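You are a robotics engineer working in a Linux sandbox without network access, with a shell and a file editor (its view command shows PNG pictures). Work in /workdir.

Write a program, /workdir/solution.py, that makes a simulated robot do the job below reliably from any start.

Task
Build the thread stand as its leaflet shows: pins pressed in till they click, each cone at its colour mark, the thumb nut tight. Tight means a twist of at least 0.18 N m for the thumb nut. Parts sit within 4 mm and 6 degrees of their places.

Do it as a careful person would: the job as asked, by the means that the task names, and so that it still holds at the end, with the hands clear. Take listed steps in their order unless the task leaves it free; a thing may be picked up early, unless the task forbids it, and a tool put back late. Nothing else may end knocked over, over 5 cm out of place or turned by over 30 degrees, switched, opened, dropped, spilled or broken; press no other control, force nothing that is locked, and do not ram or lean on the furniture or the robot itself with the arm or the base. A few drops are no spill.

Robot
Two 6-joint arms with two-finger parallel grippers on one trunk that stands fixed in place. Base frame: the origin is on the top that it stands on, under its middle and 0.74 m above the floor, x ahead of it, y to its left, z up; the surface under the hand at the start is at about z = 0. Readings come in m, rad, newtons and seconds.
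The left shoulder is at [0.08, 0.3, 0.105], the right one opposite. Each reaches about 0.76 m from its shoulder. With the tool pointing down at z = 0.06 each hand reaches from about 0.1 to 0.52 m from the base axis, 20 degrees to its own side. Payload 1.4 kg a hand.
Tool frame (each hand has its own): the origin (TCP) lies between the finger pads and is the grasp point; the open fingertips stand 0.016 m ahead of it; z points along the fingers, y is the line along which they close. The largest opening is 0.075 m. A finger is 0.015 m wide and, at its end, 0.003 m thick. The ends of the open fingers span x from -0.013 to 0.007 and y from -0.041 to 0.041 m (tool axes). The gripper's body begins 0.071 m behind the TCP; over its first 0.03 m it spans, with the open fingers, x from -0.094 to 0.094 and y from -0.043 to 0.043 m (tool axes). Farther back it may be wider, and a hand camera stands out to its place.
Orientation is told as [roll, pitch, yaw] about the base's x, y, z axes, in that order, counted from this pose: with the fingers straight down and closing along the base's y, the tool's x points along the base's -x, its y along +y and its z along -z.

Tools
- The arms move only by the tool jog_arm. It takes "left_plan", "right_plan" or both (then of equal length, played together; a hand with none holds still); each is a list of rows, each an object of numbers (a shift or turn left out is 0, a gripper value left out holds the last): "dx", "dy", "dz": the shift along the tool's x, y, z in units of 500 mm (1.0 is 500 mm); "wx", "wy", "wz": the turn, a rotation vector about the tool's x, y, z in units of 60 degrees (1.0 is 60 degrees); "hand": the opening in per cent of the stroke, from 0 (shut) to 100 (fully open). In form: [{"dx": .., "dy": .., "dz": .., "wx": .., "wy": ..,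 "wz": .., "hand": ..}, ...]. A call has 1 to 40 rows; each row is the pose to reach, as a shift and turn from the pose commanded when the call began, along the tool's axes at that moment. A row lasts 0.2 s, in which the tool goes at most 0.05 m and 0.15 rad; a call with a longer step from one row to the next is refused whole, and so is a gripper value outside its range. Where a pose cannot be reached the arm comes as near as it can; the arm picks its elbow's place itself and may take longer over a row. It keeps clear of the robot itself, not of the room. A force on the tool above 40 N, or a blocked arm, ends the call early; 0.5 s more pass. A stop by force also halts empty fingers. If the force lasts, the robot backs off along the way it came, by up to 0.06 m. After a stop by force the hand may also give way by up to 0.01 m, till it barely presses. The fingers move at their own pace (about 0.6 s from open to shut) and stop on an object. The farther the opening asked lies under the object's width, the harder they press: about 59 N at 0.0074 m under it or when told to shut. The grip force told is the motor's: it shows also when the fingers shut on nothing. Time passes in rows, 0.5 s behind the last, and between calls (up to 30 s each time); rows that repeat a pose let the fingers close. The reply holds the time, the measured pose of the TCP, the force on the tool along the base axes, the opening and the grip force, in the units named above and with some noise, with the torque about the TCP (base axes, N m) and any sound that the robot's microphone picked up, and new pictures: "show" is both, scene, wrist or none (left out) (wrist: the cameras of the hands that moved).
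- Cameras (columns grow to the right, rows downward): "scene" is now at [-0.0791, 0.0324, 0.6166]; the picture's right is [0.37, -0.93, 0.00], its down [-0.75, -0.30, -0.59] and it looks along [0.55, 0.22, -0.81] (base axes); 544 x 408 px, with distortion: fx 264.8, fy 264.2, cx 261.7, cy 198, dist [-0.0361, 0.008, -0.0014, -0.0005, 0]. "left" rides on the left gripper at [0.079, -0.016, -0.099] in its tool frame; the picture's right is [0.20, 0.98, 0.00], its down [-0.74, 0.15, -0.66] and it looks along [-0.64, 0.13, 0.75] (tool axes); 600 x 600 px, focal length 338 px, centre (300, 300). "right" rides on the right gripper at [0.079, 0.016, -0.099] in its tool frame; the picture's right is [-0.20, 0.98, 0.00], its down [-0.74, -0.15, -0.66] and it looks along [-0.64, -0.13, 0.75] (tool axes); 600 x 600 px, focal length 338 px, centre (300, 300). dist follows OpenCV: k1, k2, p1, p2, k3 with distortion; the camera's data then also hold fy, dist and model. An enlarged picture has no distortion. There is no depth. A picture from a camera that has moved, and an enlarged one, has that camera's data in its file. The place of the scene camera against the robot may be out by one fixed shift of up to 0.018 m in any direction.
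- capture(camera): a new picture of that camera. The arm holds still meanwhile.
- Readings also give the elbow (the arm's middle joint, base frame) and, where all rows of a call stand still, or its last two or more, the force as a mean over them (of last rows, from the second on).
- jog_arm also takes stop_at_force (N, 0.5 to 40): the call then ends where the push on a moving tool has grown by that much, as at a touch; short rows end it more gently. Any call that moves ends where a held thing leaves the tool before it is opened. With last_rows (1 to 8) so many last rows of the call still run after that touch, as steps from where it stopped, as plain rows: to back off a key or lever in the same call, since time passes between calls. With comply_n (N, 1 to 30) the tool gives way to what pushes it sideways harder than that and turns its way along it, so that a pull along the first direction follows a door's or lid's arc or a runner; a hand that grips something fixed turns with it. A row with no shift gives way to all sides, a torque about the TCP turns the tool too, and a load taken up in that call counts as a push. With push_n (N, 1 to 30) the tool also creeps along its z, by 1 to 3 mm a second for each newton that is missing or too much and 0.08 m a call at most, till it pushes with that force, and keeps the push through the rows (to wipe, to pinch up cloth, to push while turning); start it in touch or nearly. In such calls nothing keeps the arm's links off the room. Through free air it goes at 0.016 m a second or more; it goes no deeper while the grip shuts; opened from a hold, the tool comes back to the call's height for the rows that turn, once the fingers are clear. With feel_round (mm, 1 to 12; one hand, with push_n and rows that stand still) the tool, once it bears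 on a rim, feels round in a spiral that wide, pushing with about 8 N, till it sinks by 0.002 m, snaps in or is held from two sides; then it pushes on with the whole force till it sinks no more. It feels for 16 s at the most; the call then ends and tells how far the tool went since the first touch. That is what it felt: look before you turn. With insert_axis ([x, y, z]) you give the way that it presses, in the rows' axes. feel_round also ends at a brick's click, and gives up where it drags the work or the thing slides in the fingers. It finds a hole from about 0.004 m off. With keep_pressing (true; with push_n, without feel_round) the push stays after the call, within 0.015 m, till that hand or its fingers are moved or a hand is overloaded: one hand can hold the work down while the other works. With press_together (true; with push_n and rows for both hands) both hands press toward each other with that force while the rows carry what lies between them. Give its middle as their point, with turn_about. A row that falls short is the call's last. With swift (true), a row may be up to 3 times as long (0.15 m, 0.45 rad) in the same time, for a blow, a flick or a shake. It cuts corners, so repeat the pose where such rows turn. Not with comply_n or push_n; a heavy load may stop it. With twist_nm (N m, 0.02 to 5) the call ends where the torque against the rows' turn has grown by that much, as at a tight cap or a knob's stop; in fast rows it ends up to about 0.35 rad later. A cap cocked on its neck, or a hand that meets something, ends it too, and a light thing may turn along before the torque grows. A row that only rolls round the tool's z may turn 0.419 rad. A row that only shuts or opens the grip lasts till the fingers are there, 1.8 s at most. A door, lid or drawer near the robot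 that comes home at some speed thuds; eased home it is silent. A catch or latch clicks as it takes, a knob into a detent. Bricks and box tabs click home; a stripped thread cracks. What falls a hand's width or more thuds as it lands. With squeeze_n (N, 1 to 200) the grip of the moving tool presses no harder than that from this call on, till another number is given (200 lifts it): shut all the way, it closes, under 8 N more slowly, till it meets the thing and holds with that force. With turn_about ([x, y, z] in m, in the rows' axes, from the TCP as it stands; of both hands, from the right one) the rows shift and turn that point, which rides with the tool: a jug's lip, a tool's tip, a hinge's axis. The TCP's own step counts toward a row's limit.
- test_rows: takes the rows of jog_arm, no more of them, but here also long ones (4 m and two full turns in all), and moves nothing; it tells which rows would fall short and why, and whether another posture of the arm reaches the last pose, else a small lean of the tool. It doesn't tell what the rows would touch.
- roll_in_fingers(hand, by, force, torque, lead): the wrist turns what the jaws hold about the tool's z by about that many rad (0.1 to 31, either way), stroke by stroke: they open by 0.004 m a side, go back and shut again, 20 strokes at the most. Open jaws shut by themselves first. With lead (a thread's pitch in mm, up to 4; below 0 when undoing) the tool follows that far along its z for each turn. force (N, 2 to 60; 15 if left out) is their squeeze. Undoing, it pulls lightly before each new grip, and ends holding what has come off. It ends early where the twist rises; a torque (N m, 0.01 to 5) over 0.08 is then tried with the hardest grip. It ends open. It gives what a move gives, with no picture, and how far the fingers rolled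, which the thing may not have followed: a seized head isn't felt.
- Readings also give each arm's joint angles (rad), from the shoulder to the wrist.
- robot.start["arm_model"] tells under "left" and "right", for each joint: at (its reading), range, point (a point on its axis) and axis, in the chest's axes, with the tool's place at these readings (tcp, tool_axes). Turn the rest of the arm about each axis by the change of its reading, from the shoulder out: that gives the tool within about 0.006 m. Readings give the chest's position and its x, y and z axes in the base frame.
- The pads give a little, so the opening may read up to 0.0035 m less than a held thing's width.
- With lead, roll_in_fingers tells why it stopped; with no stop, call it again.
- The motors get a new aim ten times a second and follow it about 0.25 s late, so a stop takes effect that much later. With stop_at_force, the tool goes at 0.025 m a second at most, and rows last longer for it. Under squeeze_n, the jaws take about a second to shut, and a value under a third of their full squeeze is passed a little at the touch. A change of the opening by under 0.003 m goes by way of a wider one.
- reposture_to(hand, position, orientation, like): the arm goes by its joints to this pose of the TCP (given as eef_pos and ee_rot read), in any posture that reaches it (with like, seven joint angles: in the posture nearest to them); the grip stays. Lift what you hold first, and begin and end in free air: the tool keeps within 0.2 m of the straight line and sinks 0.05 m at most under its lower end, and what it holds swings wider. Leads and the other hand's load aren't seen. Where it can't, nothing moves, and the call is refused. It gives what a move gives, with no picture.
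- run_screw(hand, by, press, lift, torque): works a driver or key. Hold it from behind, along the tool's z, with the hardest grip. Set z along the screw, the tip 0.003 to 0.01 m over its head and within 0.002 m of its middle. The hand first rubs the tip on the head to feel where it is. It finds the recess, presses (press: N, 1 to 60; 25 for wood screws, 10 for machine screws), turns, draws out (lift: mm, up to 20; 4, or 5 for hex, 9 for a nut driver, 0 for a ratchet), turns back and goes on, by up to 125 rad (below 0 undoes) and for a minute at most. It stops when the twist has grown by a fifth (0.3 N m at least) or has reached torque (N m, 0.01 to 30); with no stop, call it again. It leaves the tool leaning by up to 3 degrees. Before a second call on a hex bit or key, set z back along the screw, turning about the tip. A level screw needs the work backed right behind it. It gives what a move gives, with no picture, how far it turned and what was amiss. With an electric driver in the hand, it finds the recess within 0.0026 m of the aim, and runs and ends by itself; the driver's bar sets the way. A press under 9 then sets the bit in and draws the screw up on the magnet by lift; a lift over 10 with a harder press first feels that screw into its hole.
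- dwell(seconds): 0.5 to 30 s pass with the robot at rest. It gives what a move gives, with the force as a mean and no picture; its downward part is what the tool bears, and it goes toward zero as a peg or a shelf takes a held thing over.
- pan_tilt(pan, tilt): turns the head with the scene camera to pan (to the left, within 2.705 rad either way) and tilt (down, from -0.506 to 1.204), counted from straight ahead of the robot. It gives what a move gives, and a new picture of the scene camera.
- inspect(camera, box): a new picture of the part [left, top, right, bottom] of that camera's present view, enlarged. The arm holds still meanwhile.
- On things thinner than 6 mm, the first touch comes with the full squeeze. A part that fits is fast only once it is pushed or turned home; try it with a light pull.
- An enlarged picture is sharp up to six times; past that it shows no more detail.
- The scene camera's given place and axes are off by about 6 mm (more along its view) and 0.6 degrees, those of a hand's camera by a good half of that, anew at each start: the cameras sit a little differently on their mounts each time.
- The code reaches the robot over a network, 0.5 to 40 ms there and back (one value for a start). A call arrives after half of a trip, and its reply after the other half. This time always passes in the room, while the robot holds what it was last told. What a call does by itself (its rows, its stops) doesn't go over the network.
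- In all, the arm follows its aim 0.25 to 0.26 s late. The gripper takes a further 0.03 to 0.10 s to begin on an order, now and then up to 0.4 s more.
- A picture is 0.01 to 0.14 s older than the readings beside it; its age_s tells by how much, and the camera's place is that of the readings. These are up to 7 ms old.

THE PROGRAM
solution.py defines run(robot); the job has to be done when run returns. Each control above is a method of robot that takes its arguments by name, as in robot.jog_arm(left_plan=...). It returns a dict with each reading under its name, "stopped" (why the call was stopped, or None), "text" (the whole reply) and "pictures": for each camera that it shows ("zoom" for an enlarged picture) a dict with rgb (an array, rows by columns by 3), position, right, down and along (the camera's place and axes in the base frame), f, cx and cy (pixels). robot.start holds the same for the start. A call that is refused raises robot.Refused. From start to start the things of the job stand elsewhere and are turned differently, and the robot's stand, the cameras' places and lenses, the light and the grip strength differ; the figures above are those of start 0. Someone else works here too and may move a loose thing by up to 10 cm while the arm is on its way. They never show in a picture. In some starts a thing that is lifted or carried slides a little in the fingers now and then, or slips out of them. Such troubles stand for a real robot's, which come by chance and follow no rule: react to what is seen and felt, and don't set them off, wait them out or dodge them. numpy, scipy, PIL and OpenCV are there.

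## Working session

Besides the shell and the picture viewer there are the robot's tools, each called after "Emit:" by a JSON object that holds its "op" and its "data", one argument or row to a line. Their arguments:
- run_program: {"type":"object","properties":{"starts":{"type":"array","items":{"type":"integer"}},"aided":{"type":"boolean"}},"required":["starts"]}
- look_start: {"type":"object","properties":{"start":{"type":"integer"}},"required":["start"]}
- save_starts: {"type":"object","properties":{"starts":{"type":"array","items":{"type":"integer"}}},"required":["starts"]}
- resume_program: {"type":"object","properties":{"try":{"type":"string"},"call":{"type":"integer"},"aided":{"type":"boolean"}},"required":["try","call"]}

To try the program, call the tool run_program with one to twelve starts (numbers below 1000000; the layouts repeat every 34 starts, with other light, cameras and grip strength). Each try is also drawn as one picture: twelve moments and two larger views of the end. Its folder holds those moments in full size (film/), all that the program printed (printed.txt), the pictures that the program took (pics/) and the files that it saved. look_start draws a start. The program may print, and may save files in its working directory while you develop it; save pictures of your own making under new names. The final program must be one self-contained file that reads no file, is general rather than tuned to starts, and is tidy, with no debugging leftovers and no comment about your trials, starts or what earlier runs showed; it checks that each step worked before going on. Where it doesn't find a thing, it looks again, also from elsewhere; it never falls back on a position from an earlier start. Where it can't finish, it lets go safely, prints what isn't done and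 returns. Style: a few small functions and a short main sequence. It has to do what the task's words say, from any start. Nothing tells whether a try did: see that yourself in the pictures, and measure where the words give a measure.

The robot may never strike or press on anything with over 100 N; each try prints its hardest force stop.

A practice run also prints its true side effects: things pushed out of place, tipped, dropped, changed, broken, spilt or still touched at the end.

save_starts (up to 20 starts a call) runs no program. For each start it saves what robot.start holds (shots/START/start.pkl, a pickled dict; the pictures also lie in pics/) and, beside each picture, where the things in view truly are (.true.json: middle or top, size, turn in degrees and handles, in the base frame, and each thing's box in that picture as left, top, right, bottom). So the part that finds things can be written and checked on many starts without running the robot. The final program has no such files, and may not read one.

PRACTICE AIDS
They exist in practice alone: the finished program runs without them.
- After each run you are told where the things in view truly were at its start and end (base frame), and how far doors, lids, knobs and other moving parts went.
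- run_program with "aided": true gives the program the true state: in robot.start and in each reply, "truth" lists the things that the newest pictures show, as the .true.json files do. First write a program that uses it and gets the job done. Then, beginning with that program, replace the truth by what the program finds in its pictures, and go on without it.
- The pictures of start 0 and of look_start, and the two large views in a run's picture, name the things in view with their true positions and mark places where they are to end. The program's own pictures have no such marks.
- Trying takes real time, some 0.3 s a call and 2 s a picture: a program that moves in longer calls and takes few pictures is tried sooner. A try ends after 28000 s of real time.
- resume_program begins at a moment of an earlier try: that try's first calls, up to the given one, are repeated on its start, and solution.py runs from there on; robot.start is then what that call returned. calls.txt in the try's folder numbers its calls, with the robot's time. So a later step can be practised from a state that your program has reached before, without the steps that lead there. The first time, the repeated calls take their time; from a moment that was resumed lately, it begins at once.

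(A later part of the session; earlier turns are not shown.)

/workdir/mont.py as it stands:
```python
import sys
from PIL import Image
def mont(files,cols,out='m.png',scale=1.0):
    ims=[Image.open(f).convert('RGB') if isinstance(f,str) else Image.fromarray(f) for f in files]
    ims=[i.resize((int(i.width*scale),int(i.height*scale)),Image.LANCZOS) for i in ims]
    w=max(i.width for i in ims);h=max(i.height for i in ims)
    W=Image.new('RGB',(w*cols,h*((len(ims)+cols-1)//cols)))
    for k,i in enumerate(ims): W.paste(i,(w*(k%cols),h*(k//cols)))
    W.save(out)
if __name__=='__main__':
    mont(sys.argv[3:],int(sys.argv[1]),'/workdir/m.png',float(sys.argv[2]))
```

```bash
cd /workdir && ls && wc -l src/*.py dev/*.py && cat mk.sh lib.py && cat src/10_geometry.py src/20_solids.py
```

```text
a.txt
b.txt
b1.py
b2.py
b3.py
dev
f1.py
f2.py
finger.pkl
g1.py
g2.py
lay.py
lib.py
log.txt
m.png
mk.sh
mont.py
old
pics
runs
s1.py
shots
solution.py
src
start0
v0.py
w1.py
w2.py
  215 src/10_geometry.py
   58 src/20_solids.py
  189 src/25_parts.py
  141 src/30_belief.py
  155 src/35_vision.py
  143 src/40_world.py
  203 src/45_arm.py
   70 src/50_grips.py
  197 src/55_finding.py
   92 src/60_handling.py
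   49 src/exp0.py
   18 src/kin0.py
   28 src/kin1.py
   46 dev/t1.py
   15 dev/t2.py
   54 dev/trace.py
 1673 total
#!/bin/bash
cd /workdir; cat src/[0-9][0-9]_*.py "$@" > solution.py; python3 -c "import ast;ast.parse(open('solution.py').read())"; wc -l solution.py
import glob,pickle,time,json,sys
for f in sorted(glob.glob('/workdir/src/[0-9][0-9]_*.py')):
    exec(compile(open(f).read(),f,'exec'))
from mont import mont
np.set_printoptions(precision=2,suppress=True,linewidth=200)
def read(r,h): return pose(r[h+'_eef_pos'],Rotation.from_euler('xyz',r[h+'_ee_rot']).as_matrix()@DOWN)
def dots(im,px,c=(255,0,0),k=1):
    for u in np.asarray(px).reshape(-1,2): cv2.circle(im,(int((u[0]*k-.5)*16),int((u[1]*k-.5)*16)),12,c,-1,cv2.LINE_AA,4)
MD=np.repeat([MM,DEG],3)
"""Builds the thread stand: pins, dishes, holders, cones, mast, guide bar and thumb nut, in the leaflet's order.

The arms are soft and their readings are off, so every picture feeds one Kalman filter that holds the errors of
the arms and cameras together with the poses of the parts. Poses are 4 x 4 matrices; units are m, rad and N.
"""
from collections import namedtuple
from functools import cache

import cv2
import numpy as np
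from numpy.linalg import inv, norm
from scipy.sparse.csgraph import dijkstra
from scipy.spatial.transform import Rotation

MM = 1e-3
DEG = np.pi / 180
UP = np.array([0.0, 0.0, 1.0])
DOWN = np.diag([-1.0, 1.0, -1.0])


class Failed(Exception):
    """A step did not work out."""


class Stopped(Failed):
    """A move ended early."""


# ---------------------------------------------------------------- geometry

def turn(axis, angle):
    """Rotation matrices about a coordinate axis, for one angle or many."""
    angle = np.asarray(angle, float)
    i, j = (axis + 1) % 3, (axis + 2) % 3
    R = np.zeros(angle.shape + (3, 3))
    R[..., axis, axis] = 1
    R[..., i, i] = R[..., j, j] = np.cos(angle)
    R[..., j, i] = np.sin(angle)
    R[..., i, j] = -np.sin(angle)
    return R


def pose(p=(0, 0, 0), R=np.eye(3)):
    p = np.asarray(p, float)
    T = np.zeros(np.broadcast_shapes(p.shape[:-1], R.shape[:-2]) + (4, 4))
    T[..., :3, :3], T[..., :3, 3], T[..., 3, 3] = R, p, 1
    return T


def spin(angle):
    return pose(R=turn(2, angle))


def shifted(T, shift):
    return pose(T[..., :3, 3] + shift, T[..., :3, :3])


def nudge(x):
    """The pose for a six-vector of shift and rotation vector."""
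    x = np.asarray(x, float)
    R = Rotation.from_rotvec(x[..., 3:].reshape(-1, 3)).as_matrix()
    return pose(x[..., :3], R.reshape(x.shape[:-1] + (3, 3)))


def six(T):
    """The six-vector of a pose; undoes nudge."""
    w = Rotation.from_matrix(T[..., :3, :3].reshape(-1, 3, 3)).as_rotvec()
    return np.concatenate([T[..., :3, 3], w.reshape(T.shape[:-2] + (3,))], -1)


def carry(T, points):
    """Points (N x 3) taken through one pose or many."""
    return np.asarray(points, float) @ np.swapaxes(T[..., :3, :3], -1, -2) + T[..., None, :3, 3]


def point(T, p):
    return T[..., :3, :3] @ np.asarray(p, float) + T[..., :3, 3]


def unit(v):
    return v / np.maximum(norm(v, axis=-1, keepdims=True), 1e-12)


def wrap(angle, period=2 * np.pi):
    return (angle + period / 2) % period - period / 2


def heading(v):
    return np.arctan2(v[..., 1], v[..., 0])


def tilt(T):
    return np.arccos(np.clip(T[..., 2, 2], -1, 1))


def between(A, B, shares):
    """Poses on the straight way from A to B."""
    return A @ nudge(np.outer(shares, six(inv(A) @ B)))


@cache
def ring(count):
    angles = np.arange(count) * 2 * np.pi / count
    return np.c_[np.cos(angles), np.sin(angles), np.zeros(count)]


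# ---------------------------------------------------------------- the arm's make

SIDE = {"left": 1, "right": -1}
OTHER = {"left": "right", "right": "left"}
UPPER_ARM, FOREARM, WRIST, TOOL = 0.264, np.array([0.245, 0, 0.06]), 0.074, np.array([0.044, 0, 0.1663])
LOWEST = np.array([-2.58, -1.535, 0.45, -1.535, -1.40, -2.059])
HIGHEST = np.array([2.58, 2.059, 3.054, 1.535, 1.40, 2.059])
STROKE = 0.075


def shoulder(hand):
    return np.array([0.06, 0.3 * SIDE[hand], 0.105])


def chain(hand, q):
    """Tool pose, joint places and joint axes for joint angles (..., 6)."""
    q = np.asarray(q, float)
    R0 = turn(2, q[..., 0])
    R1 = R0 @ turn(1, q[..., 1])
    R2 = R1 @ turn(1, q[..., 2] - np.pi / 2)
    R3 = R2 @ turn(1, q[..., 3] - np.pi / 2)
    R = R3 @ turn(0, q[..., 4]) @ DOWN @ turn(2, q[..., 5])
    p1 = shoulder(hand) + 0.02 * R0[..., 0]
    p2 = p1 + UPPER_ARM * R1[..., 2]
    p3 = p2 + R2 @ FOREARM
    p4 = p3 - WRIST * R3[..., 2]
    places = np.stack([p1 - 0.02 * R0[..., 0], p1, p2, p3, p4, p4], -2)
    axes = np.stack([R0[..., 2], R0[..., 1], R0[..., 1], R0[..., 1], R3[..., 0], R[..., 2]], -2)
    return pose(p4 + R @ TOOL, R), places, axes


def forward(hand, q):
    return chain(hand, q)[0]


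def jacobian(hand, q):
    T, places, axes = chain(hand, q)
    return np.vstack([np.cross(axes, T[:3, 3] - places).T, axes.T])


def inverse(hand, T):
    """Joint angles for tool poses; a pose out of reach gives an elbow angle outside its range."""
    R = T[..., :3, :3]
    w = T[..., :3, 3] - R @ TOOL - shoulder(hand)
    swing = heading(w)
    local = turn(2, -swing) @ R
    sway = np.arcsin(np.clip(local[..., 1, 2], -1, 1))
    pitch = np.arctan2(-local[..., 0, 2], -local[..., 2, 2])
    roll = heading((np.swapaxes(turn(1, pitch) @ turn(0, sway) @ DOWN, -1, -2) @ local)[..., 0])
    out = np.hypot(w[..., 0], w[..., 1]) - 0.02 + WRIST * np.sin(pitch)
    high = w[..., 2] + WRIST * np.cos(pitch)
    fore = norm(FOREARM)
    bend = np.arccos(np.clip((out ** 2 + high ** 2 - UPPER_ARM ** 2 - fore ** 2) / (2 * UPPER_ARM * fore), -1, 1))
    lift = np.arctan2(out, high) - np.arctan2(fore * np.sin(bend), UPPER_ARM + fore * np.cos(bend))
    elbow = bend + np.arctan2(FOREARM[2], FOREARM[0])
    return np.stack([swing, lift, elbow, pitch + np.pi - lift - elbow, sway, roll], -1)


def leeway(q):
    """How far the joints are from the ends of their ranges, and the wrist from the arm's upright axis."""
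    a, b, c = np.moveaxis(np.cumsum(q[..., 1:4], -1), -1, 0)
    out = 0.02 + UPPER_ARM * np.sin(a) + FOREARM[0] * np.sin(b) - FOREARM[2] * np.cos(b) + WRIST * np.sin(c)
    return np.minimum(np.minimum(q - LOWEST, HIGHEST - q).min(-1), (out - 0.07) * 6)


def weight_torques(T, places, axes):
    """Rough torques of the arm's own weight about its joints."""
    middles = np.concatenate([(places[..., 1:5, :] + places[..., 2:6, :]) / 2,
                              point(T, [-0.03, 0, -0.09])[..., None, :]], -2)
    weights = np.triu(np.ones((6, 5)), -1) * [12.7, 9.8, 4.4, 3.4, 6.9]
    levers = weights @ middles - weights.sum(1)[:, None] * places
    return (np.cross(levers, -UP) * axes).sum(-1)


def finger_balls():
    """Balls (x, y, z, radius) that fill the finger on the +y side of the shut gripper."""
    balls = []
    for z, thick, back, count in ((14.3, 3.4, -7, 3), (8, 5, -12, 3), (0, 7, -20, 4), (-10, 9, -29, 4),
                                  (-22, 13, -39, 4), (-36, 19, -52, 4), (-52, 26, -70, 4), (-66, 30, -97, 5)):
        balls += [(x, thick / 2, z, thick / 2) for x in np.linspace(8 - thick * 0.45, back + thick * 0.45, count)]
    return np.array(balls) * MM


FINGER_BALLS = finger_balls()
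BODY_BALLS = np.array([(x, y, -81, 14) for x in (-84, -64, -44, -24, -4) for y in (-33, -11, 11, 33)]
                      + [(-44, 0, -115, 33), (-44, 0, -145, 33), (-84, 0, -103, 20)]) * MM
CAMERA_BALLS = np.array([(0, 5, -124, 11), (20, 8, -121, 11), (40, 11, -119, 11), (60, 14, -116, 11),
                         (87, 17, -110, 23)]) * MM
LINK_RADII = np.array([48, 48, 48, 62, 44, 40, 40, 40, 40, 46, 42, 48]) * MM


def hand_balls(hand, width):
    finger = FINGER_BALLS + [0, width / 2, 0, 0]
    return np.vstack([finger, finger * [1, -1, 1, 1], BODY_BALLS, CAMERA_BALLS * [1, -SIDE[hand], 1, 1]])


def arm_balls(hand, q, width, load=None):
    """Centres (..., N, 3) and radii of balls that fill the links, then the hand, then its load."""
    T, places, axes = chain(hand, q)
    p1, p2, p3, p4 = (places[..., k, :] for k in (1, 2, 3, 4))
    links = [p1 + (p2 - p1) * share for share in (0.3, 0.55, 0.78, 1)]
    links += [p2 + (p3 - p2) * share for share in (0.22, 0.38, 0.54, 0.7, 0.85, 1)]
    links += [p4, p4 + 0.066 * axes[..., 4, :]]
    local = hand_balls(hand, width)
    if load is not None:
        local = np.vstack([local, load])
    return np.concatenate([np.stack(links, -2), carry(T, local[:, :3])], -2), np.r_[LINK_RADII, local[:, 3]]


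# ---------------------------------------------------------------- solids, each as 14 planes that face outward

def frustum(z0, r0, z1, r1):
    normals = unit(ring(12) + UP * (r0 - r1) / (z1 - z0))
    sides = np.c_[normals, -(normals * (ring(12) * r0 + UP * z0)).sum(1) * MM]
    return np.vstack([sides, [0, 0, 1, -z1 * MM], [0, 0, -1, z0 * MM]])


def wrapped(corners, normals):
    normals = unit(np.resize(np.array(normals, float), (14, 3)))
    return np.c_[normals, -(normals @ np.transpose(corners)).max(1) * MM]


def block(xs, ys, zs):
    return wrapped([(x, y, z) for x in xs for y in ys for z in zs], np.vstack([ring(8), ring(4) + UP, UP, -UP]))


def placed(solids, T):
    return np.asarray(solids) @ inv(T)


def distance(points, solids):
    """Distance of points (..., 3) from the nearest solid, below zero inside."""
    flat = points.reshape(-1, 3).astype("f4")
    planes = solids.transpose(1, 0, 2).reshape(-1, 4).astype("f4")
    depths = planes[:, :3] @ flat.T + planes[:, 3:]
    return depths.reshape(14, len(solids), -1).max(0).min(0).reshape(points.shape[:-1])


def hidden(eye, points, solids, grown=0.0):
    """Which points lie behind a solid as seen from the eye."""
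    at_eye = (solids[..., :3] @ eye + solids[..., 3] - grown)[..., None].astype("f4")
    rate = solids[..., :3].astype("f4") @ (points - eye).T.astype("f4") + 1e-12
    near = ~((at_eye[..., 0] > 0) & ((at_eye + rate).min(2, initial=1) > 0)).any(1)
    at_eye, rate = at_eye[near], rate[near]
    share = -at_eye / rate
    enter = np.where(rate < 0, share, 0).max(1)
    leave = np.where(rate > 0, share, 1).min(1)
    return (np.maximum(enter, 0) < np.minimum(leave, 1)).any(0)


def sight_gap(eye, points, centres, radii):
    """By how much the lines of sight to points (N x 3) clear balls (..., M, 3)."""
    rays = points - eye
    along = np.clip((centres - eye) @ unit(rays).T, 0, norm(rays, axis=1))
    square = ((centres - eye) ** 2).sum(-1)[..., None] - 2 * along * ((centres - eye) @ unit(rays).T) + along ** 2
    return (np.sqrt(np.maximum(square, 0)) - radii[:, None]).min(-2)


def hand_solids(width):
    """The fingers and the gripper's body in the tool frame."""
    corners = np.array([(7, 0, 16), (7, 3, 16), (-6, 0, 16), (-6, 3, 16), (9, 0, -68), (9, 27, -68),
                        (-84, 0, -68), (-84, 34, -68)]) + [0, width / 2 / MM, 0]
    normals = np.array([(1, 0, 0.024), (0, -1, 0), (0, 1, 0.286), (0.07, 1, 0.286), (-1, 0, 0.93), UP, -UP])
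    return np.array([wrapped(corners * [1, side, 1], normals * [1, side, 1]) for side in (1, -1)]
                    + [block((-97, 9), (-48, 48), (-170, -62))])
```

```bash
cd /workdir && cat src/25_parts.py src/30_belief.py
```

```text
# ---------------------------------------------------------------- the parts' make (lengths in the tables are mm)

# How the inside of an edge differs from its outside: weights on log red, log green, log blue and saturation.
DARK, LIGHT, VIVID, ANY = (-.33, -.33, -.33, 0), (.33, .33, .33, 0), (0, 0, 0, .6), (0, 0, 0, 0)
BRASS, WOOD = (.1, -.2, -.6, 0), (.5, 0, -.6, 0)
THREAD = {"yellow": (.3, .3, -.6, .1), "green": (-.5, .5, 0, .1), "red": (.6, -.6, 0, .1), "blue": (-.5, -.1, .6, .1)}

BASE_TOP, SOCKET_TOP, RACK_TOP, BOARD_TOP = 0.018, 0.035, 0.016, 0.012
HOLES = (-0.13, -0.052, 0.052, 0.13)
MARK_Y = -0.051
RACK_PINS = [(0.035, y, 0.004) for y in (0.05, 0, -0.05, -0.1)]
RACK_MAST, RACK_BAR = (0.11, -0.085, 0.004), (0, 0.102, 0.024)
MAST_SHOULDER, MAST_SQUARE, MAST_TOP = 205, 212, 225


def edge(points, along, inward, shade):
    """Rows of edge points: place, direction along the edge, direction to its inside, and the shade."""
    rows = np.empty((len(points), 13))
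    rows[:, :3], rows[:, 3:6], rows[:, 6:9], rows[:, 9:] = points * MM, along, inward, shade
    return rows


def line_edge(a, b, inward, shade, count):
    return edge(a + np.outer((np.arange(count) + 0.5) / max(count, 1), np.subtract(b, a)), unit(np.subtract(b, a)), inward, shade)


def circle_edge(centre, radius, shade, count, inward=-1, upward=0):
    return edge(centre + radius * ring(count), ring(count)[:, (1, 0, 2)] * (-1, 1, 0), inward * ring(count) + upward * UP, shade)


def oblong_edge(centre, half_x, half_y, shade, count_x, count_y, corner=0):
    rows = []
    for s in (1, -1):
        rows.append(line_edge(np.add(centre, (corner - half_x, s * half_y, 0)),
                              np.add(centre, (half_x - corner, s * half_y, 0)), (0, -s, 0), shade, count_x))
        rows.append(line_edge(np.add(centre, (s * half_x, corner - half_y, 0)),
                              np.add(centre, (s * half_x, half_y - corner, 0)), (-s, 0, 0), shade, count_y))
    return np.vstack(rows)


def turned_outline(eye, profile, shade, step, count=24):
    """Outline of a convex turned body, whose profile lists (z, radius), as seen from the eye."""
    eye = eye / MM
    full = np.array([(profile[0][0], 0)] + list(profile) + [(profile[-1][0], 0)], float)
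    slopes = unit(np.diff(full, axis=0))
    facing = [dz * (ring(count) @ eye - r) - dr * (eye[2] - z) > 0 for (z, r), (dz, dr) in zip(full, slopes)]
    rows = []
    for k, (z, r) in enumerate(profile):
        dz, dr = slopes[k] + slopes[k + 1]
        rows.append(circle_edge(UP * z, r, shade, count, -dz, dr)[facing[k] != facing[k + 1]])
    for (z0, r0), (z1, r1), (dz, dr) in zip(profile, profile[1:], slopes[1:]):
        cosine = (r0 + dr / dz * (eye[2] - z0)) / max(norm(eye[:2]), 1e-6)
        if abs(cosine) < 1:
            for side in (1, -1):
                out = turn(2, heading(eye) + side * np.arccos(cosine))[:, 0]
                rows.append(line_edge(out * r0 + UP * z0, out * r1 + UP * z1, -out, shade, int((z1 - z0) / step) + 1))
    return np.vstack(rows)


def block_outline(eye, centre, half, shade, counts):
    """Outline of a block as seen from the eye."""
    rows, axes = [], np.diag(half).astype(float)
    for k in range(3):
        for a in (axes[k - 1], -axes[k - 1]):
            for b in (axes[k - 2], -axes[k - 2]):
                middle = centre + a + b
                if ((eye / MM - middle) @ a > 0) != ((eye / MM - middle) @ b > 0):
                    rows.append(line_edge(middle - axes[k], middle + axes[k], -unit(a) - unit(b), shade, counts[k]))
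    return np.vstack(rows)


def finger_edges(width):
    """Outline of the open fingers in the tool frame, as their own camera sees it."""
    corners = np.array([(7.4, 11.4, -25.4), (7.4, 7.8, -17.4), (6.8, 5.9, -9.4), (6.7, 2.9, 8.6), (6.9, 1.9, 13),
                        (6.4, 1.2, 14.4), (5.3, -0.25, 14.9), (-4.7, -0.3, 14.9), (-12.1, -0.3, 6.6),
                        (-19, -0.3, -1.4), (-32.8, 0.6, -17.4), (-54, 1.9, -41.4)]) + [0, width / 2 / MM, 0]
    inward = np.repeat([(0, -1, 0), (-1, 0, -1), (0, 1, 0)], [4, 2, 5], axis=0)
    return np.vstack([line_edge(a * side, b * side, to * side, DARK, int(2 + norm(a - b) / 5))
                      for side in ([1, 1, 1], [1, -1, 1]) for a, b, to in zip(corners, corners[1:], inward)])


def base_edges(eye, colour):
    rows = [oblong_edge((0, 0, 35), 8.2, 6.2, DARK, 4, 3)]
    for x in np.array(HOLES) / MM:
        rows += [circle_edge((x, 0, 18), 6.2, DARK, 16), oblong_edge((x, MARK_Y / MM, 18), 20, 10, VIVID, 7, 4)]
    rim = oblong_edge((0, -8, 18), 165, 60, DARK, 20, 6, corner=14)
    return rows + [rim[((eye - rim[:, :3]) * rim[:, 6:9]).sum(1) > 0.02]]


def rack_edges(eye, colour):
    return [block_outline(eye, (0, 0, 8), (145, 125, 8), WOOD, (30, 26, 0))] + [
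        circle_edge((x / MM, y / MM, 16), 6.3, DARK, 10) for x, y, _ in RACK_PINS]


def board_edges(eye, colour):
    return [block_outline(eye, (0, 0, 6), (130, 125, 6), WOOD, (26, 26, 0))]


def pin_edges(eye, colour):
    return [turned_outline(eye, [(0, 5), (1, 6), (12, 6)], DARK, 1.5, 40),
            turned_outline(eye, [(12, 4), (88, 4), (96, 2)], ANY, 3, 0)]


def dish_edges(eye, colour):
    rows = [circle_edge(UP * 13, 29, LIGHT, 56), circle_edge(UP * 13, 26.5, LIGHT, 56, 1)]
    rows = rows if eye[2] - 0.013 > 0.15 * norm(eye) else []
    if eye[2] > 0.45 * norm(eye):
        rows.append(circle_edge(UP * 3, 4.6, DARK, 12))
    return rows + [turned_outline(eye, [(0, 29), (13, 29)], ANY, 4, 40)]


def holder_edges(eye, colour):
    return [turned_outline(eye, [(0, 16.5), (12, 16.3), (40, 11)], DARK, 2, 56)]


def cone_edges(eye, colour):
    rows = [turned_outline(eye, [(6, 21), (10, 23.5), (97, 16.5), (102, 13)], THREAD[colour], 3, 0),
            circle_edge(UP * 102, 12.5, THREAD[colour], 20, 1, -1),
            circle_edge(UP * 6, 21.5, THREAD[colour], 32, 1, 1),
            turned_outline(eye, [(0, 24.5), (4, 24.5)], ANY, 4, 32),
            turned_outline(eye, [(100, 12.5), (110, 12)], ANY, 4, 20)]
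    if eye[2] - 0.11 > 0.1 * norm(eye):
        rows.append(circle_edge(UP * 110, 9.5, DARK, 20))
    if eye[2] < -0.1 * norm(eye):
        rows.append(circle_edge(UP * 0, 19, DARK, 28))
    return rows


def mast_edges(eye, colour):
    return [block_outline(eye, (0, 0, MAST_SHOULDER / 2), (8, 6, MAST_SHOULDER / 2), ANY, (6, 5, 50)),
            turned_outline(eye, [(MAST_SQUARE, 3), (MAST_TOP - 1, 3), (MAST_TOP, 2)], ANY, 2, 12)]


def bar_edges(eye, colour):
    rows = [block_outline(eye, (0, 0, 4), (136, 9, 4), DARK, (50, 0, 0))]
    for x in np.array(HOLES) / MM:
        rows.append(circle_edge((x, 0, 8 * (eye[2] > 0)), 6, LIGHT, 12 * (abs(eye[2]) > 0.2 * norm(eye))))
    return rows


def nut_edges(eye, colour):
    rows = [turned_outline(eye, [(0, 14), (15, 14)], BRASS, 2, 56)]
    return rows + [circle_edge(UP * 15, 3, DARK, 12 * (eye[2] > 0.3 * norm(eye)))]


def column(heights, radii):
    return [(0, 0, z, r) for z, r in np.broadcast(heights, radii)]


# For each kind: its edges, the solids that hold it and balls (x, y, z, radius) that fill it.
KINDS = {
    "base": (base_edges, [block((-165, 165), (-68, 52), (0, 18)), block((-15, 15), (-14, 14), (18, 35))],
             [(x, -8, 10, 60) for x in (-120, 0, 120)]),
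    "rack": (rack_edges, [block((-145, 145), (-125, 125), (0, 16))]
             + [block((x - 6, x + 6), (84, 120), (16, 24)) for x in (-90, 90)], column(8, 180)),
    "board": (board_edges, [block((-130, 130), (-125, 125), (0, 12))], column(6, 160)),
    "pin": (pin_edges, [frustum(0, 6, 12, 6), frustum(12, 4, 96, 4)], column(np.linspace(6, 91, 11), 5)),
    "dish": (dish_edges, [frustum(0, 29, 13, 29)], [(x, y, 6.5, 6.5) for x, y, _ in 23 * ring(16)]),
    "holder": (holder_edges, [frustum(0, 16.7, 12, 16.5), frustum(12, 16.5, 40, 11)], [(x, y, 7, 7) for x, y, _ in 11 * ring(8)] + column(28, 14)),
    "cone": (cone_edges, [frustum(0, 24.5, 100, 16.5), frustum(100, 12.5, 110, 12)],
             [(x, y, 9, 9) for x, y, _ in 17 * ring(8)] + column([26, 46, 65, 82, 97], [23, 21, 20, 18, 15])),
    "mast": (mast_edges, [block((-8, 8), (-6, 6), (0, MAST_SHOULDER)), frustum(MAST_SHOULDER, 3, MAST_TOP, 3)],
             column(np.linspace(9, 217, 17), 9)),
    "bar": (bar_edges, [block((-142, 142), (-9, 9), (0, 8))],
            [(x, y, 4, 5) for x in np.linspace(-138, 138, 21) for y in (-5, 5)]),
    "nut": (nut_edges, [frustum(0, 14, 15, 14)], [(x, y, 7.5, 7.5) for x, y, _ in 7 * ring(6)]),
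}


class Part:
    """A thing of the job. Its pose is kept in the frame of its parent: the room (None), a hand or another part."""

    def __init__(self, kind, colour=None):
        self.kind, self.colour = kind, colour
        self.name = f"{colour} {kind}" if colour else kind
        self.solids = np.array(KINDS[kind][1])
        self.balls = np.array(KINDS[kind][2], float) * MM
        self.middle = (self.balls[:, :3].min(0) + self.balls[:, :3].max(0)) / 2
        self.size = (norm(self.balls[:, :3] - self.middle, axis=1) + self.balls[:, 3]).max()
        self.parent, self.anchor, self.held_width, self.fitted = None, np.eye(4), 0.0, False

    def edges(self, eye):
        """The edge rows that the part doesn't hide itself, for an eye given in the part's frame."""
        rows = np.vstack(KINDS[self.kind][0](eye, self.colour))
        if self.kind == "dish":
            return rows
        return rows[~hidden(eye, rows[:, :3] + 0.004 * unit(eye - rows[:, :3]), self.solids, -0.001)]


# ---------------------------------------------------------------- what is known, and how well

LOCAL_ERROR = np.array([2.5, 1.5, 1.5, 2.5, 3, 2.5]) * 1e-3
HEAD_ERROR = np.array([0.3, 0.3, 0.3, 1.5, 1.5, 1.5]) * 1e-3
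HOME = np.array([0, 0.43, 1.33, 1.38, 0, 0])


def spread(sigmas, frame=np.eye(4)):
    """Covariance of a pose error whose sigmas (mm and degrees) are given in another frame."""
    R = frame[:3, :3]
    lever = np.cross(frame[:3, 3], R.T).T
    A = np.block([[R, lever], [np.zeros((3, 3)), R]]) * sigmas * np.repeat([MM, DEG], 3)
    return A @ A.T


class Belief:
    """Kalman filter over six-vectors: the errors of the arms, of the cameras and of the parts' poses."""

    def __init__(self):
        self.x, self.P, self.slots = np.zeros(0), np.zeros((0, 0)), {}
        self.last_seen_from = {}
        for hand in SIDE:
            self.reset((hand, "zero"), np.diag([.008, .008, .008, .07, .05, .05]) ** 2)
            self.reset((hand, "sag"), np.diag([1e-5, 5e-4, .001, .003, .008, .005]) ** 2, [0, 7e-4, .0012, .005, .012, 0])
            self.reset((hand, "foot"), spread([2, 2, 2.5, 0.4, 0.5, 0.3]), [0, 0, 0, 0, -0.01, 0])
            self.reset((hand, "local"), np.diag(LOCAL_ERROR) ** 2)
            self.reset((hand, "mount"), spread([2.5, 2.5, 5, 0.25, 0.25, 0.25]))
        self.reset(("scene", "shift"), spread([11, 11, 11, 0.01, 0.01, 0.01]))
        self.reset(("scene", "mount"), spread([4, 4, 8, 0.5, 0.5, 0.5]))
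        self.reset(("scene", "local"), np.diag(HEAD_ERROR) ** 2)

    def __getitem__(self, key):
        return self.x[self.slots[key]]

    def reset(self, key, covariance, mean=0):
        if key not in self.slots:
            self.slots[key] = len(self.x) + np.arange(6)
            self.x, self.P = np.pad(self.x, (0, 6)), np.pad(self.P, (0, 6))
        self.fade(key, 0, covariance)
        self.x[self.slots[key]] = mean

    def fade(self, key, kept, covariance):
        """Keeps only a share of what is known about a six-vector and adds new doubt."""
        at = self.slots[key]
        self.x[at] *= kept
        self.P[:, at] *= kept
        self.P[at] *= np.reshape(kept, (-1, 1))
        self.P[np.ix_(at, at)] += covariance

    def forget(self, key):
        at = self.slots.pop(key)
        self.x, self.P = np.delete(self.x, at), np.delete(np.delete(self.P, at, 0), at, 1)
        self.slots = {k: slot - 6 * (slot[0] > at[0]) for k, slot in self.slots.items()}

    def doubt(self, part, sigmas, frame=np.eye(4)):
        self.fade(part, 1, spread(sigmas, frame))

    def put(self, part, anchor, sigmas, parent=None, frame=np.eye(4)):
        part.parent, part.anchor = parent, anchor
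        self.reset(part, spread(sigmas, frame))

    def rebase(self, part):
        """Takes a part's estimated error into its anchor."""
        at, move = self.slots[part], nudge(self[part])
        back = np.kron(np.eye(2), move[:3, :3].T)
        part.anchor, self.x[at] = part.anchor @ move, 0
        self.P[at] = back @ self.P[at]
        self.P[:, at] = self.P[:, at] @ back.T

    def moved_to(self, camera, state):
        """An arm or the head has moved, so a share of its small local error is new."""
        step = abs(state - self.last_seen_from.get(camera, state))
        if camera not in self.last_seen_from or step.max() > 0.0025:
            self.last_seen_from[camera] = state
            kept = 0 if camera == "scene" else np.exp(-(step + 0.005) / 0.1)
            sigmas = HEAD_ERROR if camera == "scene" else LOCAL_ERROR
            self.fade((camera, "local"), kept, np.diag(sigmas ** 2 * (1 - kept ** 2)))

    def joint_error(self, hand, q):
        return self[hand, "zero"] + self[hand, "sag"] * weight_torques(*chain(hand, q)) + self[hand, "local"]

    def footing(self, hand):
        """Where the arm's foot truly stands, against where its readings put it."""
        error = nudge(self[hand, "foot"])
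        at_home = forward(hand, [HOME, HOME + self.joint_error(hand, HOME) - self[hand, "local"]])[:, :3, 3]
        return shifted(error, at_home[0] - error[:3, :3] @ at_home[1])

    def tool(self, hand, q):
        """True tool poses for motor angles."""
        return self.footing(hand) @ forward(hand, q + self.joint_error(hand, q))

    def motors(self, hand, T):
        """Motor angles for true tool poses."""
        true = inverse(hand, inv(self.footing(hand)) @ T)
        return true - self.joint_error(hand, true - self[hand, "zero"])

    def own(self, part):
        """The part's pose in its parent's frame."""
        return part.anchor @ nudge(self[part])

    def where(self, part, joints):
        if part.parent is None:
            return self.own(part)
        if part.parent in SIDE:
            return self.tool(part.parent, joints[part.parent]) @ self.own(part)
        return self.where(part.parent, joints) @ self.own(part)

    def camera(self, view):
        if view.name == "scene":
            return nudge(self["scene", "shift"]) @ view.told @ nudge(self["scene", "mount"] + self["scene", "local"])
        return self.tool(view.name, view.joints[view.name]) @ view.mount @ nudge(self[view.name, "mount"])

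    def concerning(self, owner):
        """Indices of all that bears on the pose of a part, a hand or a camera."""
        if owner is None:
            return []
        if isinstance(owner, Part):
            return list(self.slots[owner]) + self.concerning(owner.parent)
        return [i for key, at in self.slots.items() if isinstance(key, tuple) and key[0] == owner for i in at]

    def linearise(self, predict, *owners):
        """A predicted pose and how it changes, in its own frame, with the state."""
        T, H = predict(), np.zeros((6, len(self.x)))
        at = sorted({i for owner in owners for i in self.concerning(owner)})
        nearby = []
        for i in at:
            self.x[i] += 1e-6
            nearby.append(predict())
            self.x[i] -= 1e-6
        H[:, at] = six(inv(T) @ np.array(nearby)).T / 1e-6
        return T, H

    def update(self, H, error, information):
        """Takes in a measured pose error with its information matrix."""
        cross = self.P @ H.T
        gain = cross @ np.linalg.solve(np.eye(len(H)) + information @ H @ cross, information)
        self.x += gain @ error
        self.P -= gain @ cross.T
        self.P = (self.P + self.P.T) / 2
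```

```bash
cd /workdir && cat src/35_vision.py src/40_world.py
```

```text
# ---------------------------------------------------------------- measuring in pictures

Fit = namedtuple("Fit", "error information share pose")


def told_pose(picture):
    left, _, right = np.linalg.svd(np.transpose([picture["right"], picture["down"], picture["along"]]))
    return pose(picture["position"], left @ right)


def sample(image, pixels):
    """Values of an image between its pixels."""
    flat = (pixels.reshape(-1, 2) - 0.5).astype("f4")
    grid = np.pad(flat, ((0, 1024 - len(flat) % 1024), (0, 0))).reshape(-1, 1024, 2)
    values = cv2.remap(image, grid, None, cv2.INTER_LINEAR, borderMode=cv2.BORDER_REPLICATE)
    return values.reshape((-1,) + image.shape[2:])[:len(flat)].reshape(pixels.shape[:-1] + image.shape[2:])


class View:
    """A picture without distortion, with the state of the robot when it was taken."""

    def __init__(self, name, picture, joints, widths, mount=None):
        self.name, self.rgb, self.told, self.mount = name, picture["rgb"], told_pose(picture), mount
        self.f, self.centre = picture["f"], np.array([picture["cx"], picture["cy"]])
        self.size = np.array(self.rgb.shape[1::-1])
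        self.joints, self.widths, self.blurred = dict(joints), dict(widths), {}
        smooth = cv2.GaussianBlur(self.rgb.astype("f4"), (0, 0), 1) + 1
        some = smooth[::6, ::6].reshape(-1, 3)
        pale = some[(some.min(1) > 0.7 * some.max(1)) & (some[:, 1] > 0.55 * np.percentile(some[:, 1], 95))]
        self.hsv = cv2.cvtColor(smooth / np.median(pale if len(pale) > 100 else some[:, 1:2], axis=0), cv2.COLOR_RGB2HSV)
        if name in SIDE:
            self.joints[name] = inverse(name, self.told @ inv(mount))

    def pixels(self, points):
        """Pixels of points given in the camera's frame."""
        return points[..., :2] / np.maximum(points[..., 2:], 1e-3) * self.f + self.centre

    def shows(self, pixels, border=3):
        return ((pixels > border) & (pixels < self.size - border)).all(-1)

    def at(self, image, pixels):
        columns, rows = np.clip(pixels, 0, self.size - 1).astype(int).T
        return image[rows, columns]

    def colours(self, pixels):
        return self.at(self.hsv, pixels)

    def tones(self, blur=0.7):
        """Log red, green and blue and the saturation, after a blur."""
        blur = 0.7 * 1.4 ** round(np.log(blur / 0.7) / np.log(1.4))
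        if blur not in self.blurred:
            logs = np.log(cv2.GaussianBlur(self.rgb.astype("f4"), (0, 0), blur) + 15)
            self.blurred[blur] = np.dstack([logs, np.ptp(logs, axis=2)])
        return self.blurred[blur]


def traced(view, T, rows):
    """Pixels of edge points and their unit normals, which point to the edges' inside."""
    pixels, along, inward = (view.pixels(carry(T, rows[:, :3] + 1e-4 * d)) for d in (0, rows[:, 3:6], rows[:, 6:9]))
    normals = unit(along - pixels)[..., ::-1] * [1, -1]
    return pixels, normals * np.where(((inward - pixels) * normals).sum(-1, keepdims=True) < 0, -1, 1)


def contrast(view, pixels, normals, shades, reach):
    """How much (0 to 1) the places pixels[i, :] look like edge i, and the tones inside and outside."""
    across = (reach * normals[:, None]).astype("f4")
    inside, outside = (sample(view.tones(0.7 * reach), pixels + side * across) for side in (1, -1))
    step, unsigned = inside - outside, ~shades.any(1)
    strength = np.maximum((step @ shades[:, :, None].astype("f4"))[..., 0], 0)
    strength[unsigned] = 0.45 * norm(step[unsigned, :, :3], axis=-1)
    return strength / (strength + 0.06), inside, outside


def pixel_rates(view, T, points):
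    """Change of the points' pixels with the six-vector of the pose error."""
    moved = view.pixels(carry(T @ nudge(np.eye(6) * 1e-6), points))
    return np.moveaxis(moved - view.pixels(carry(T, points)), 0, -1) / 1e-6


def edge_scores(view, rows, normals, poses, reach):
    """How well the edges lie on the picture's, for each of many poses."""
    pixels = view.pixels(carry(poses, rows[:, :3])).swapaxes(0, 1).astype("f4")
    looks = contrast(view, pixels, normals, rows[:, 9:], reach)[0]
    return np.where(view.shows(pixels), looks, 0.2).mean(0)


def rough_fit(view, rows, T, covariance):
    """Tries many likely pose errors, from coarse to fine, and gives the one whose edges match best."""
    rows = rows[np.unique(np.linspace(0, len(rows) - 1, 100).astype(int))]
    normals = traced(view, T, rows)[1]
    root = np.linalg.cholesky(covariance)
    rates = np.einsum("ni,nij->nj", normals, pixel_rates(view, T, rows[:, :3]))
    _, sigmas, axes = np.linalg.svd(rates @ root / np.sqrt(len(rows)), full_matrices=False)
    step = 1.5
    while np.maximum(5 * sigmas / step, 1).prod() > 1200:
        step *= 1.15
    random = np.random.default_rng(0)
    tries = 1.25 * random.normal(size=(int(100 + 2.5 * np.maximum(5 * sigmas / step, 1).prod()), 6))
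    while True:
        scores = edge_scores(view, rows, normals, T @ nudge(tries @ axes @ root.T), max(1.2, 0.9 * step))
        best = tries[np.argsort(0.004 * (tries ** 2).sum(1) - scores)[:25]]
        if step < 1.2:
            return root @ axes.T @ best[0]
        children = np.repeat(best, 16, axis=0) + random.normal(size=(400, 6)) * np.minimum(0.45 * step / sigmas, 0.4)
        tries, step = np.vstack([best, children]), 0.65 * step


def nearest_edges(view, pixels, normals, shades, reach, grain):
    """For each edge point, how far along its normal the picture's edge lies and how clear it is."""
    steps = np.linspace(-reach, reach, 2 * int(min(reach * 2, 24)) + 1)
    looks, inside, outside = contrast(view, pixels[:, None] + steps[:, None] * normals[:, None], normals, shades, grain)
    steep = norm(np.exp(inside[..., :3]) - np.exp(outside[..., :3]), axis=-1)
    peaks = (steep[:, 1:-1] >= steep[:, :-2]) & (steep[:, 1:-1] > steep[:, 2:])
    merit = looks[:, 1:-1] * peaks
    best, each = (merit * np.exp(-0.7 * (steps[1:-1] / reach) ** 2)).argmax(1), np.arange(len(pixels))
    before, at, after = (steep[each, best + k] for k in range(3))
    fraction = np.clip(0.5 * (after - before) / np.maximum(2 * at - before - after, 1e-6), -1, 1)
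    return steps[best + 1] + fraction * (steps[1] - steps[0]), merit[each, best]


def fit_edges(view, edges_at, T, covariance):
    """Fits a thing's edges, expected at T in the camera's frame, to a picture.

    Gives the pose error, its information matrix and the share of the edges that were found; None if too few show.
    """
    rows = edges_at(T)
    if len(rows) < 10:
        return None
    covariance = covariance + 1e-12 * np.eye(6)
    error = rough_fit(view, rows, T, covariance)
    per_mm = view.f * MM / np.median(carry(T, rows[:, :3])[:, 2])
    grain, swell = np.clip(0.2 * per_mm, 1, 1.6), 0.0
    prior = np.pad(inv(covariance), (0, 1))
    prior[6, 6] = 1 / (0.3 ** 2 + (0.08 * per_mm) ** 2)
    for count, reach in enumerate(grain * np.array([6, 5, 4, 3, 3, 3])):
        now = T @ nudge(error)
        rows = edges_at(now) if count in (0, 3) else rows
        if len(rows) < 10:
            return None
        pixels, normals = traced(view, now, rows)
        offsets, clear = nearest_edges(view, pixels, normals, rows[:, 9:], reach, grain)
        A = np.c_[np.einsum("ni,nij->nj", normals, pixel_rates(view, now, rows[:, :3])), np.ones(len(rows))]
        sigma = np.hypot(0.3, 0.06 * per_mm) * np.sqrt(1 + len(rows) / 25)
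        aim, state = offsets + A[:, :6] @ error, np.r_[error, swell]
        for _ in range(3):
            weights = np.clip(2.5 * clear - 0.4, 0, 1) / (1 + ((aim - A @ state) / (0.4 * reach)) ** 2) ** 2 / sigma ** 2
            information, pull = A.T * weights @ A, A.T * weights @ aim
            state = np.linalg.solve(information + prior, pull)
        error, swell = state[:6], state[6]
    share = np.mean((clear > 0.25) & (abs(aim - A @ state) < 1.1 * grain))
    tied = information[6, :6] / (information + prior)[6, 6]
    information, pull = information[:6, :6] - np.outer(tied, information[6, :6]), pull[:6] - tied * pull[6]
    return Fit(np.linalg.lstsq(information, pull, rcond=1e-9)[0], information, share, T @ nudge(error))


# ---------------------------------------------------------------- the work place as the robot knows it

TABLE = block((-900, 1500), (-1500, 1500), (-200, 0))
SHELF = block((430, 1500), (-1500, 1500), (590, 900))
POLE = [frustum(0, 62, 25, 55), block((-110, 35), (-45, 45), (0, 480)), placed(frustum(480, 90, 720, 90), pose((-0.09, 0, 0)))]
FEET = {hand: [placed(frustum(0, 42, 75, 42), pose(shoulder(hand) * [1, 1, 0])),
               placed(frustum(75, 56, 138, 52), pose(shoulder(hand) * [1, 1, 0])),
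               placed(block((-37, 37), (-101, 101), (0, 8)), pose(shoulder(hand) * [1, 1, 0]))] for hand in SIDE}


def read_pose(reply, hand):
    return pose(reply[hand + "_eef_pos"], Rotation.from_euler("xyz", reply[hand + "_ee_rot"]).as_matrix() @ DOWN)


class World:
    """The robot's readings, the parts that have been found, and the pictures that tell where they are."""

    def __init__(self, robot):
        self.robot, self.belief, self.parts, self.furniture = robot, Belief(), [], [SHELF] + POLE
        self.joints, self.widths = {}, {}
        self.note(robot.start)
        self.pictures = dict(robot.start["pictures"])
        self.mounts = {hand: inv(read_pose(robot.start, hand)) @ told_pose(self.pictures[hand]) for hand in SIDE}

    def note(self, reply):
        for hand in SIDE:
            self.joints[hand] = inverse(hand, read_pose(reply, hand))
            self.widths[hand] = reply[hand + "_grip_width"]
        return reply

    def where(self, part):
        return self.belief.where(part, self.joints)

    def tool(self, hand):
        return self.belief.tool(hand, self.joints[hand])

    def all(self, kind):
        return [part for part in self.parts if part.kind == kind]

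    def add(self, part, anchor, sigmas, parent=None):
        """Enters a part anew, with the doubt (mm and degrees, along the parent's axes) about its middle."""
        self.belief.put(part, anchor, sigmas, parent, pose(part.middle, anchor[:3, :3].T))
        if part not in self.parts:
            self.parts.append(part)
        return part

    def lose(self, part):
        self.parts.remove(part)
        self.belief.forget(part)

    def solids(self, *but):
        """The furniture, the arms' feet and the parts, but for some parts and hands."""
        feet = [solid for hand in SIDE if hand not in but for solid in FEET[hand]]
        parts = [placed(part.solids, self.where(part)) for part in self.parts if part not in but]
        return np.concatenate([self.furniture + feet] + parts)

    def view(self, name, picture):
        return View(name, picture, self.joints, self.widths, self.mounts.get(name))

    def in_sight(self, view, *but):
        """A test that tells which points of the room a view shows."""
        camera = self.belief.camera(view)
        hands = [placed(hand_solids(view.widths[hand]), self.belief.tool(hand, view.joints[hand])) for hand in SIDE]
        solids = np.concatenate([self.solids(*but)[1 + len(POLE):]] + hands)
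        arms = [self.balls(hand, view.joints[hand]) for hand in SIDE if hand != view.name]
        bulky = np.r_[:len(LINK_RADII), -len(CAMERA_BALLS):0]

        def test(points):
            eye = camera[:3, 3]
            seen = view.shows(view.pixels(carry(inv(camera), points)))
            seen[seen] = ~hidden(eye, points[seen] + 0.003 * unit(eye - points[seen]), solids, 0.0006)
            for centres, radii in arms:
                seen[seen] = sight_gap(eye, points[seen], centres[bulky], 0.85 * radii[bulky]) > 0
            return seen
        return test

    def balls(self, hand, q, width=None, load=None):
        """Balls that fill an arm where it truly is at these motor angles."""
        width = self.widths[hand] if width is None else width
        centres, radii = arm_balls(hand, q + self.belief.joint_error(hand, q), width, load)
        return carry(self.belief.footing(hand), centres), radii

    def take_in(self, view, predict, owner, edges_at, least_share, floor, stray=None):
        """Fits edges to a view and, if enough of them are found, lets the filter take in the result.

        With stray, the covariance of a move that the owner may have made, a clearly better fit farther off wins.
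        """
        self.belief.moved_to(view.name, view.joints.get(view.name, view.told[:3, 3]))
        T, H = self.belief.linearise(predict, view.name, owner)
        covariance = H @ self.belief.P @ H.T + floor
        fit = fit_edges(view, edges_at, T, covariance)
        if fit is None:
            return None
        if stray is not None and fit.share < 0.92:
            own = H[:, self.belief.slots[owner]]
            wide = fit_edges(view, edges_at, T, covariance + own @ stray @ own.T)
            if wide and wide.share > max(fit.share + 0.08, least_share):
                self.belief.fade(owner, 1, stray)
                fit = wide
        if fit.share >= least_share:
            self.belief.update(H, fit.error, np.linalg.solve(np.eye(6) + fit.information @ floor, fit.information))
        return fit.share

    def measure(self, view, part, stray=None, least_share=0.5):
        """Measures a part in a view. Gives the share of its edges that were found, or None if it is out of sight."""
        self.belief.rebase(part)
        in_sight, expected = self.in_sight(view, part), self.belief.where(part, view.joints)

        def edges_at(T):
            rows = part.edges(inv(T)[:3, 3])
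            return rows[in_sight(carry(expected, rows[:, :3])) & view.shows(view.pixels(carry(T, rows[:, :3])))]

        return self.take_in(view, lambda: inv(self.belief.camera(view)) @ self.belief.where(part, view.joints), part,
                            edges_at, least_share, spread([0.15, 0.15, 0.15, 0.1, 0.1, 0.1], pose(part.middle)), stray)

    def measure_fingers(self, view):
        """The open fingers show how the camera sits on its hand."""
        return self.take_in(view, lambda: inv(view.mount @ nudge(self.belief[view.name, "mount"])), None,
                            lambda T: finger_edges(view.widths[view.name]), 0.65, spread([0.9, 0.5, 0.9, 0.4, 0.4, 0.4]))

    def camera(self, name):
        if name in SIDE:
            return self.tool(name) @ self.mounts[name] @ nudge(self.belief[name, "mount"])
        return self.belief.camera(self.view(name, self.pictures[name]))

    def turn_head(self, place):
        way = place - self.camera("scene")[:3, 3]
        slope = np.clip(np.arctan2(-way[2], norm(way[:2])), 0.3, 1.15)
        self.pictures["scene"] = self.robot.pan_tilt(pan=float(heading(way)), tilt=float(slope))["pictures"]["scene"]

    def look(self, name, place=None, radius=0.07):
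        """A new view of a camera: its whole picture, or an enlarged one of what lies round a place."""
        if place is None:
            return self.view(name, self.robot.capture(camera=name)["pictures"][name])
        if name == "scene" and unit(point(inv(self.camera(name)), place))[2] < np.cos(0.35):
            self.turn_head(place)
        whole, local = self.view(name, self.pictures[name]), point(inv(self.camera(name)), place)
        half = whole.size / 2 * np.clip(2 * whole.f * radius / max(local[2], 0.01) / whole.size[1], 1 / 6, 1)
        middle = np.clip(whole.pixels(local), half, whole.size - half)
        box = np.r_[middle - half, middle + half].round().astype(int).tolist()
        return self.view(name, self.robot.inspect(camera=name, box=box)["pictures"]["zoom"])
```

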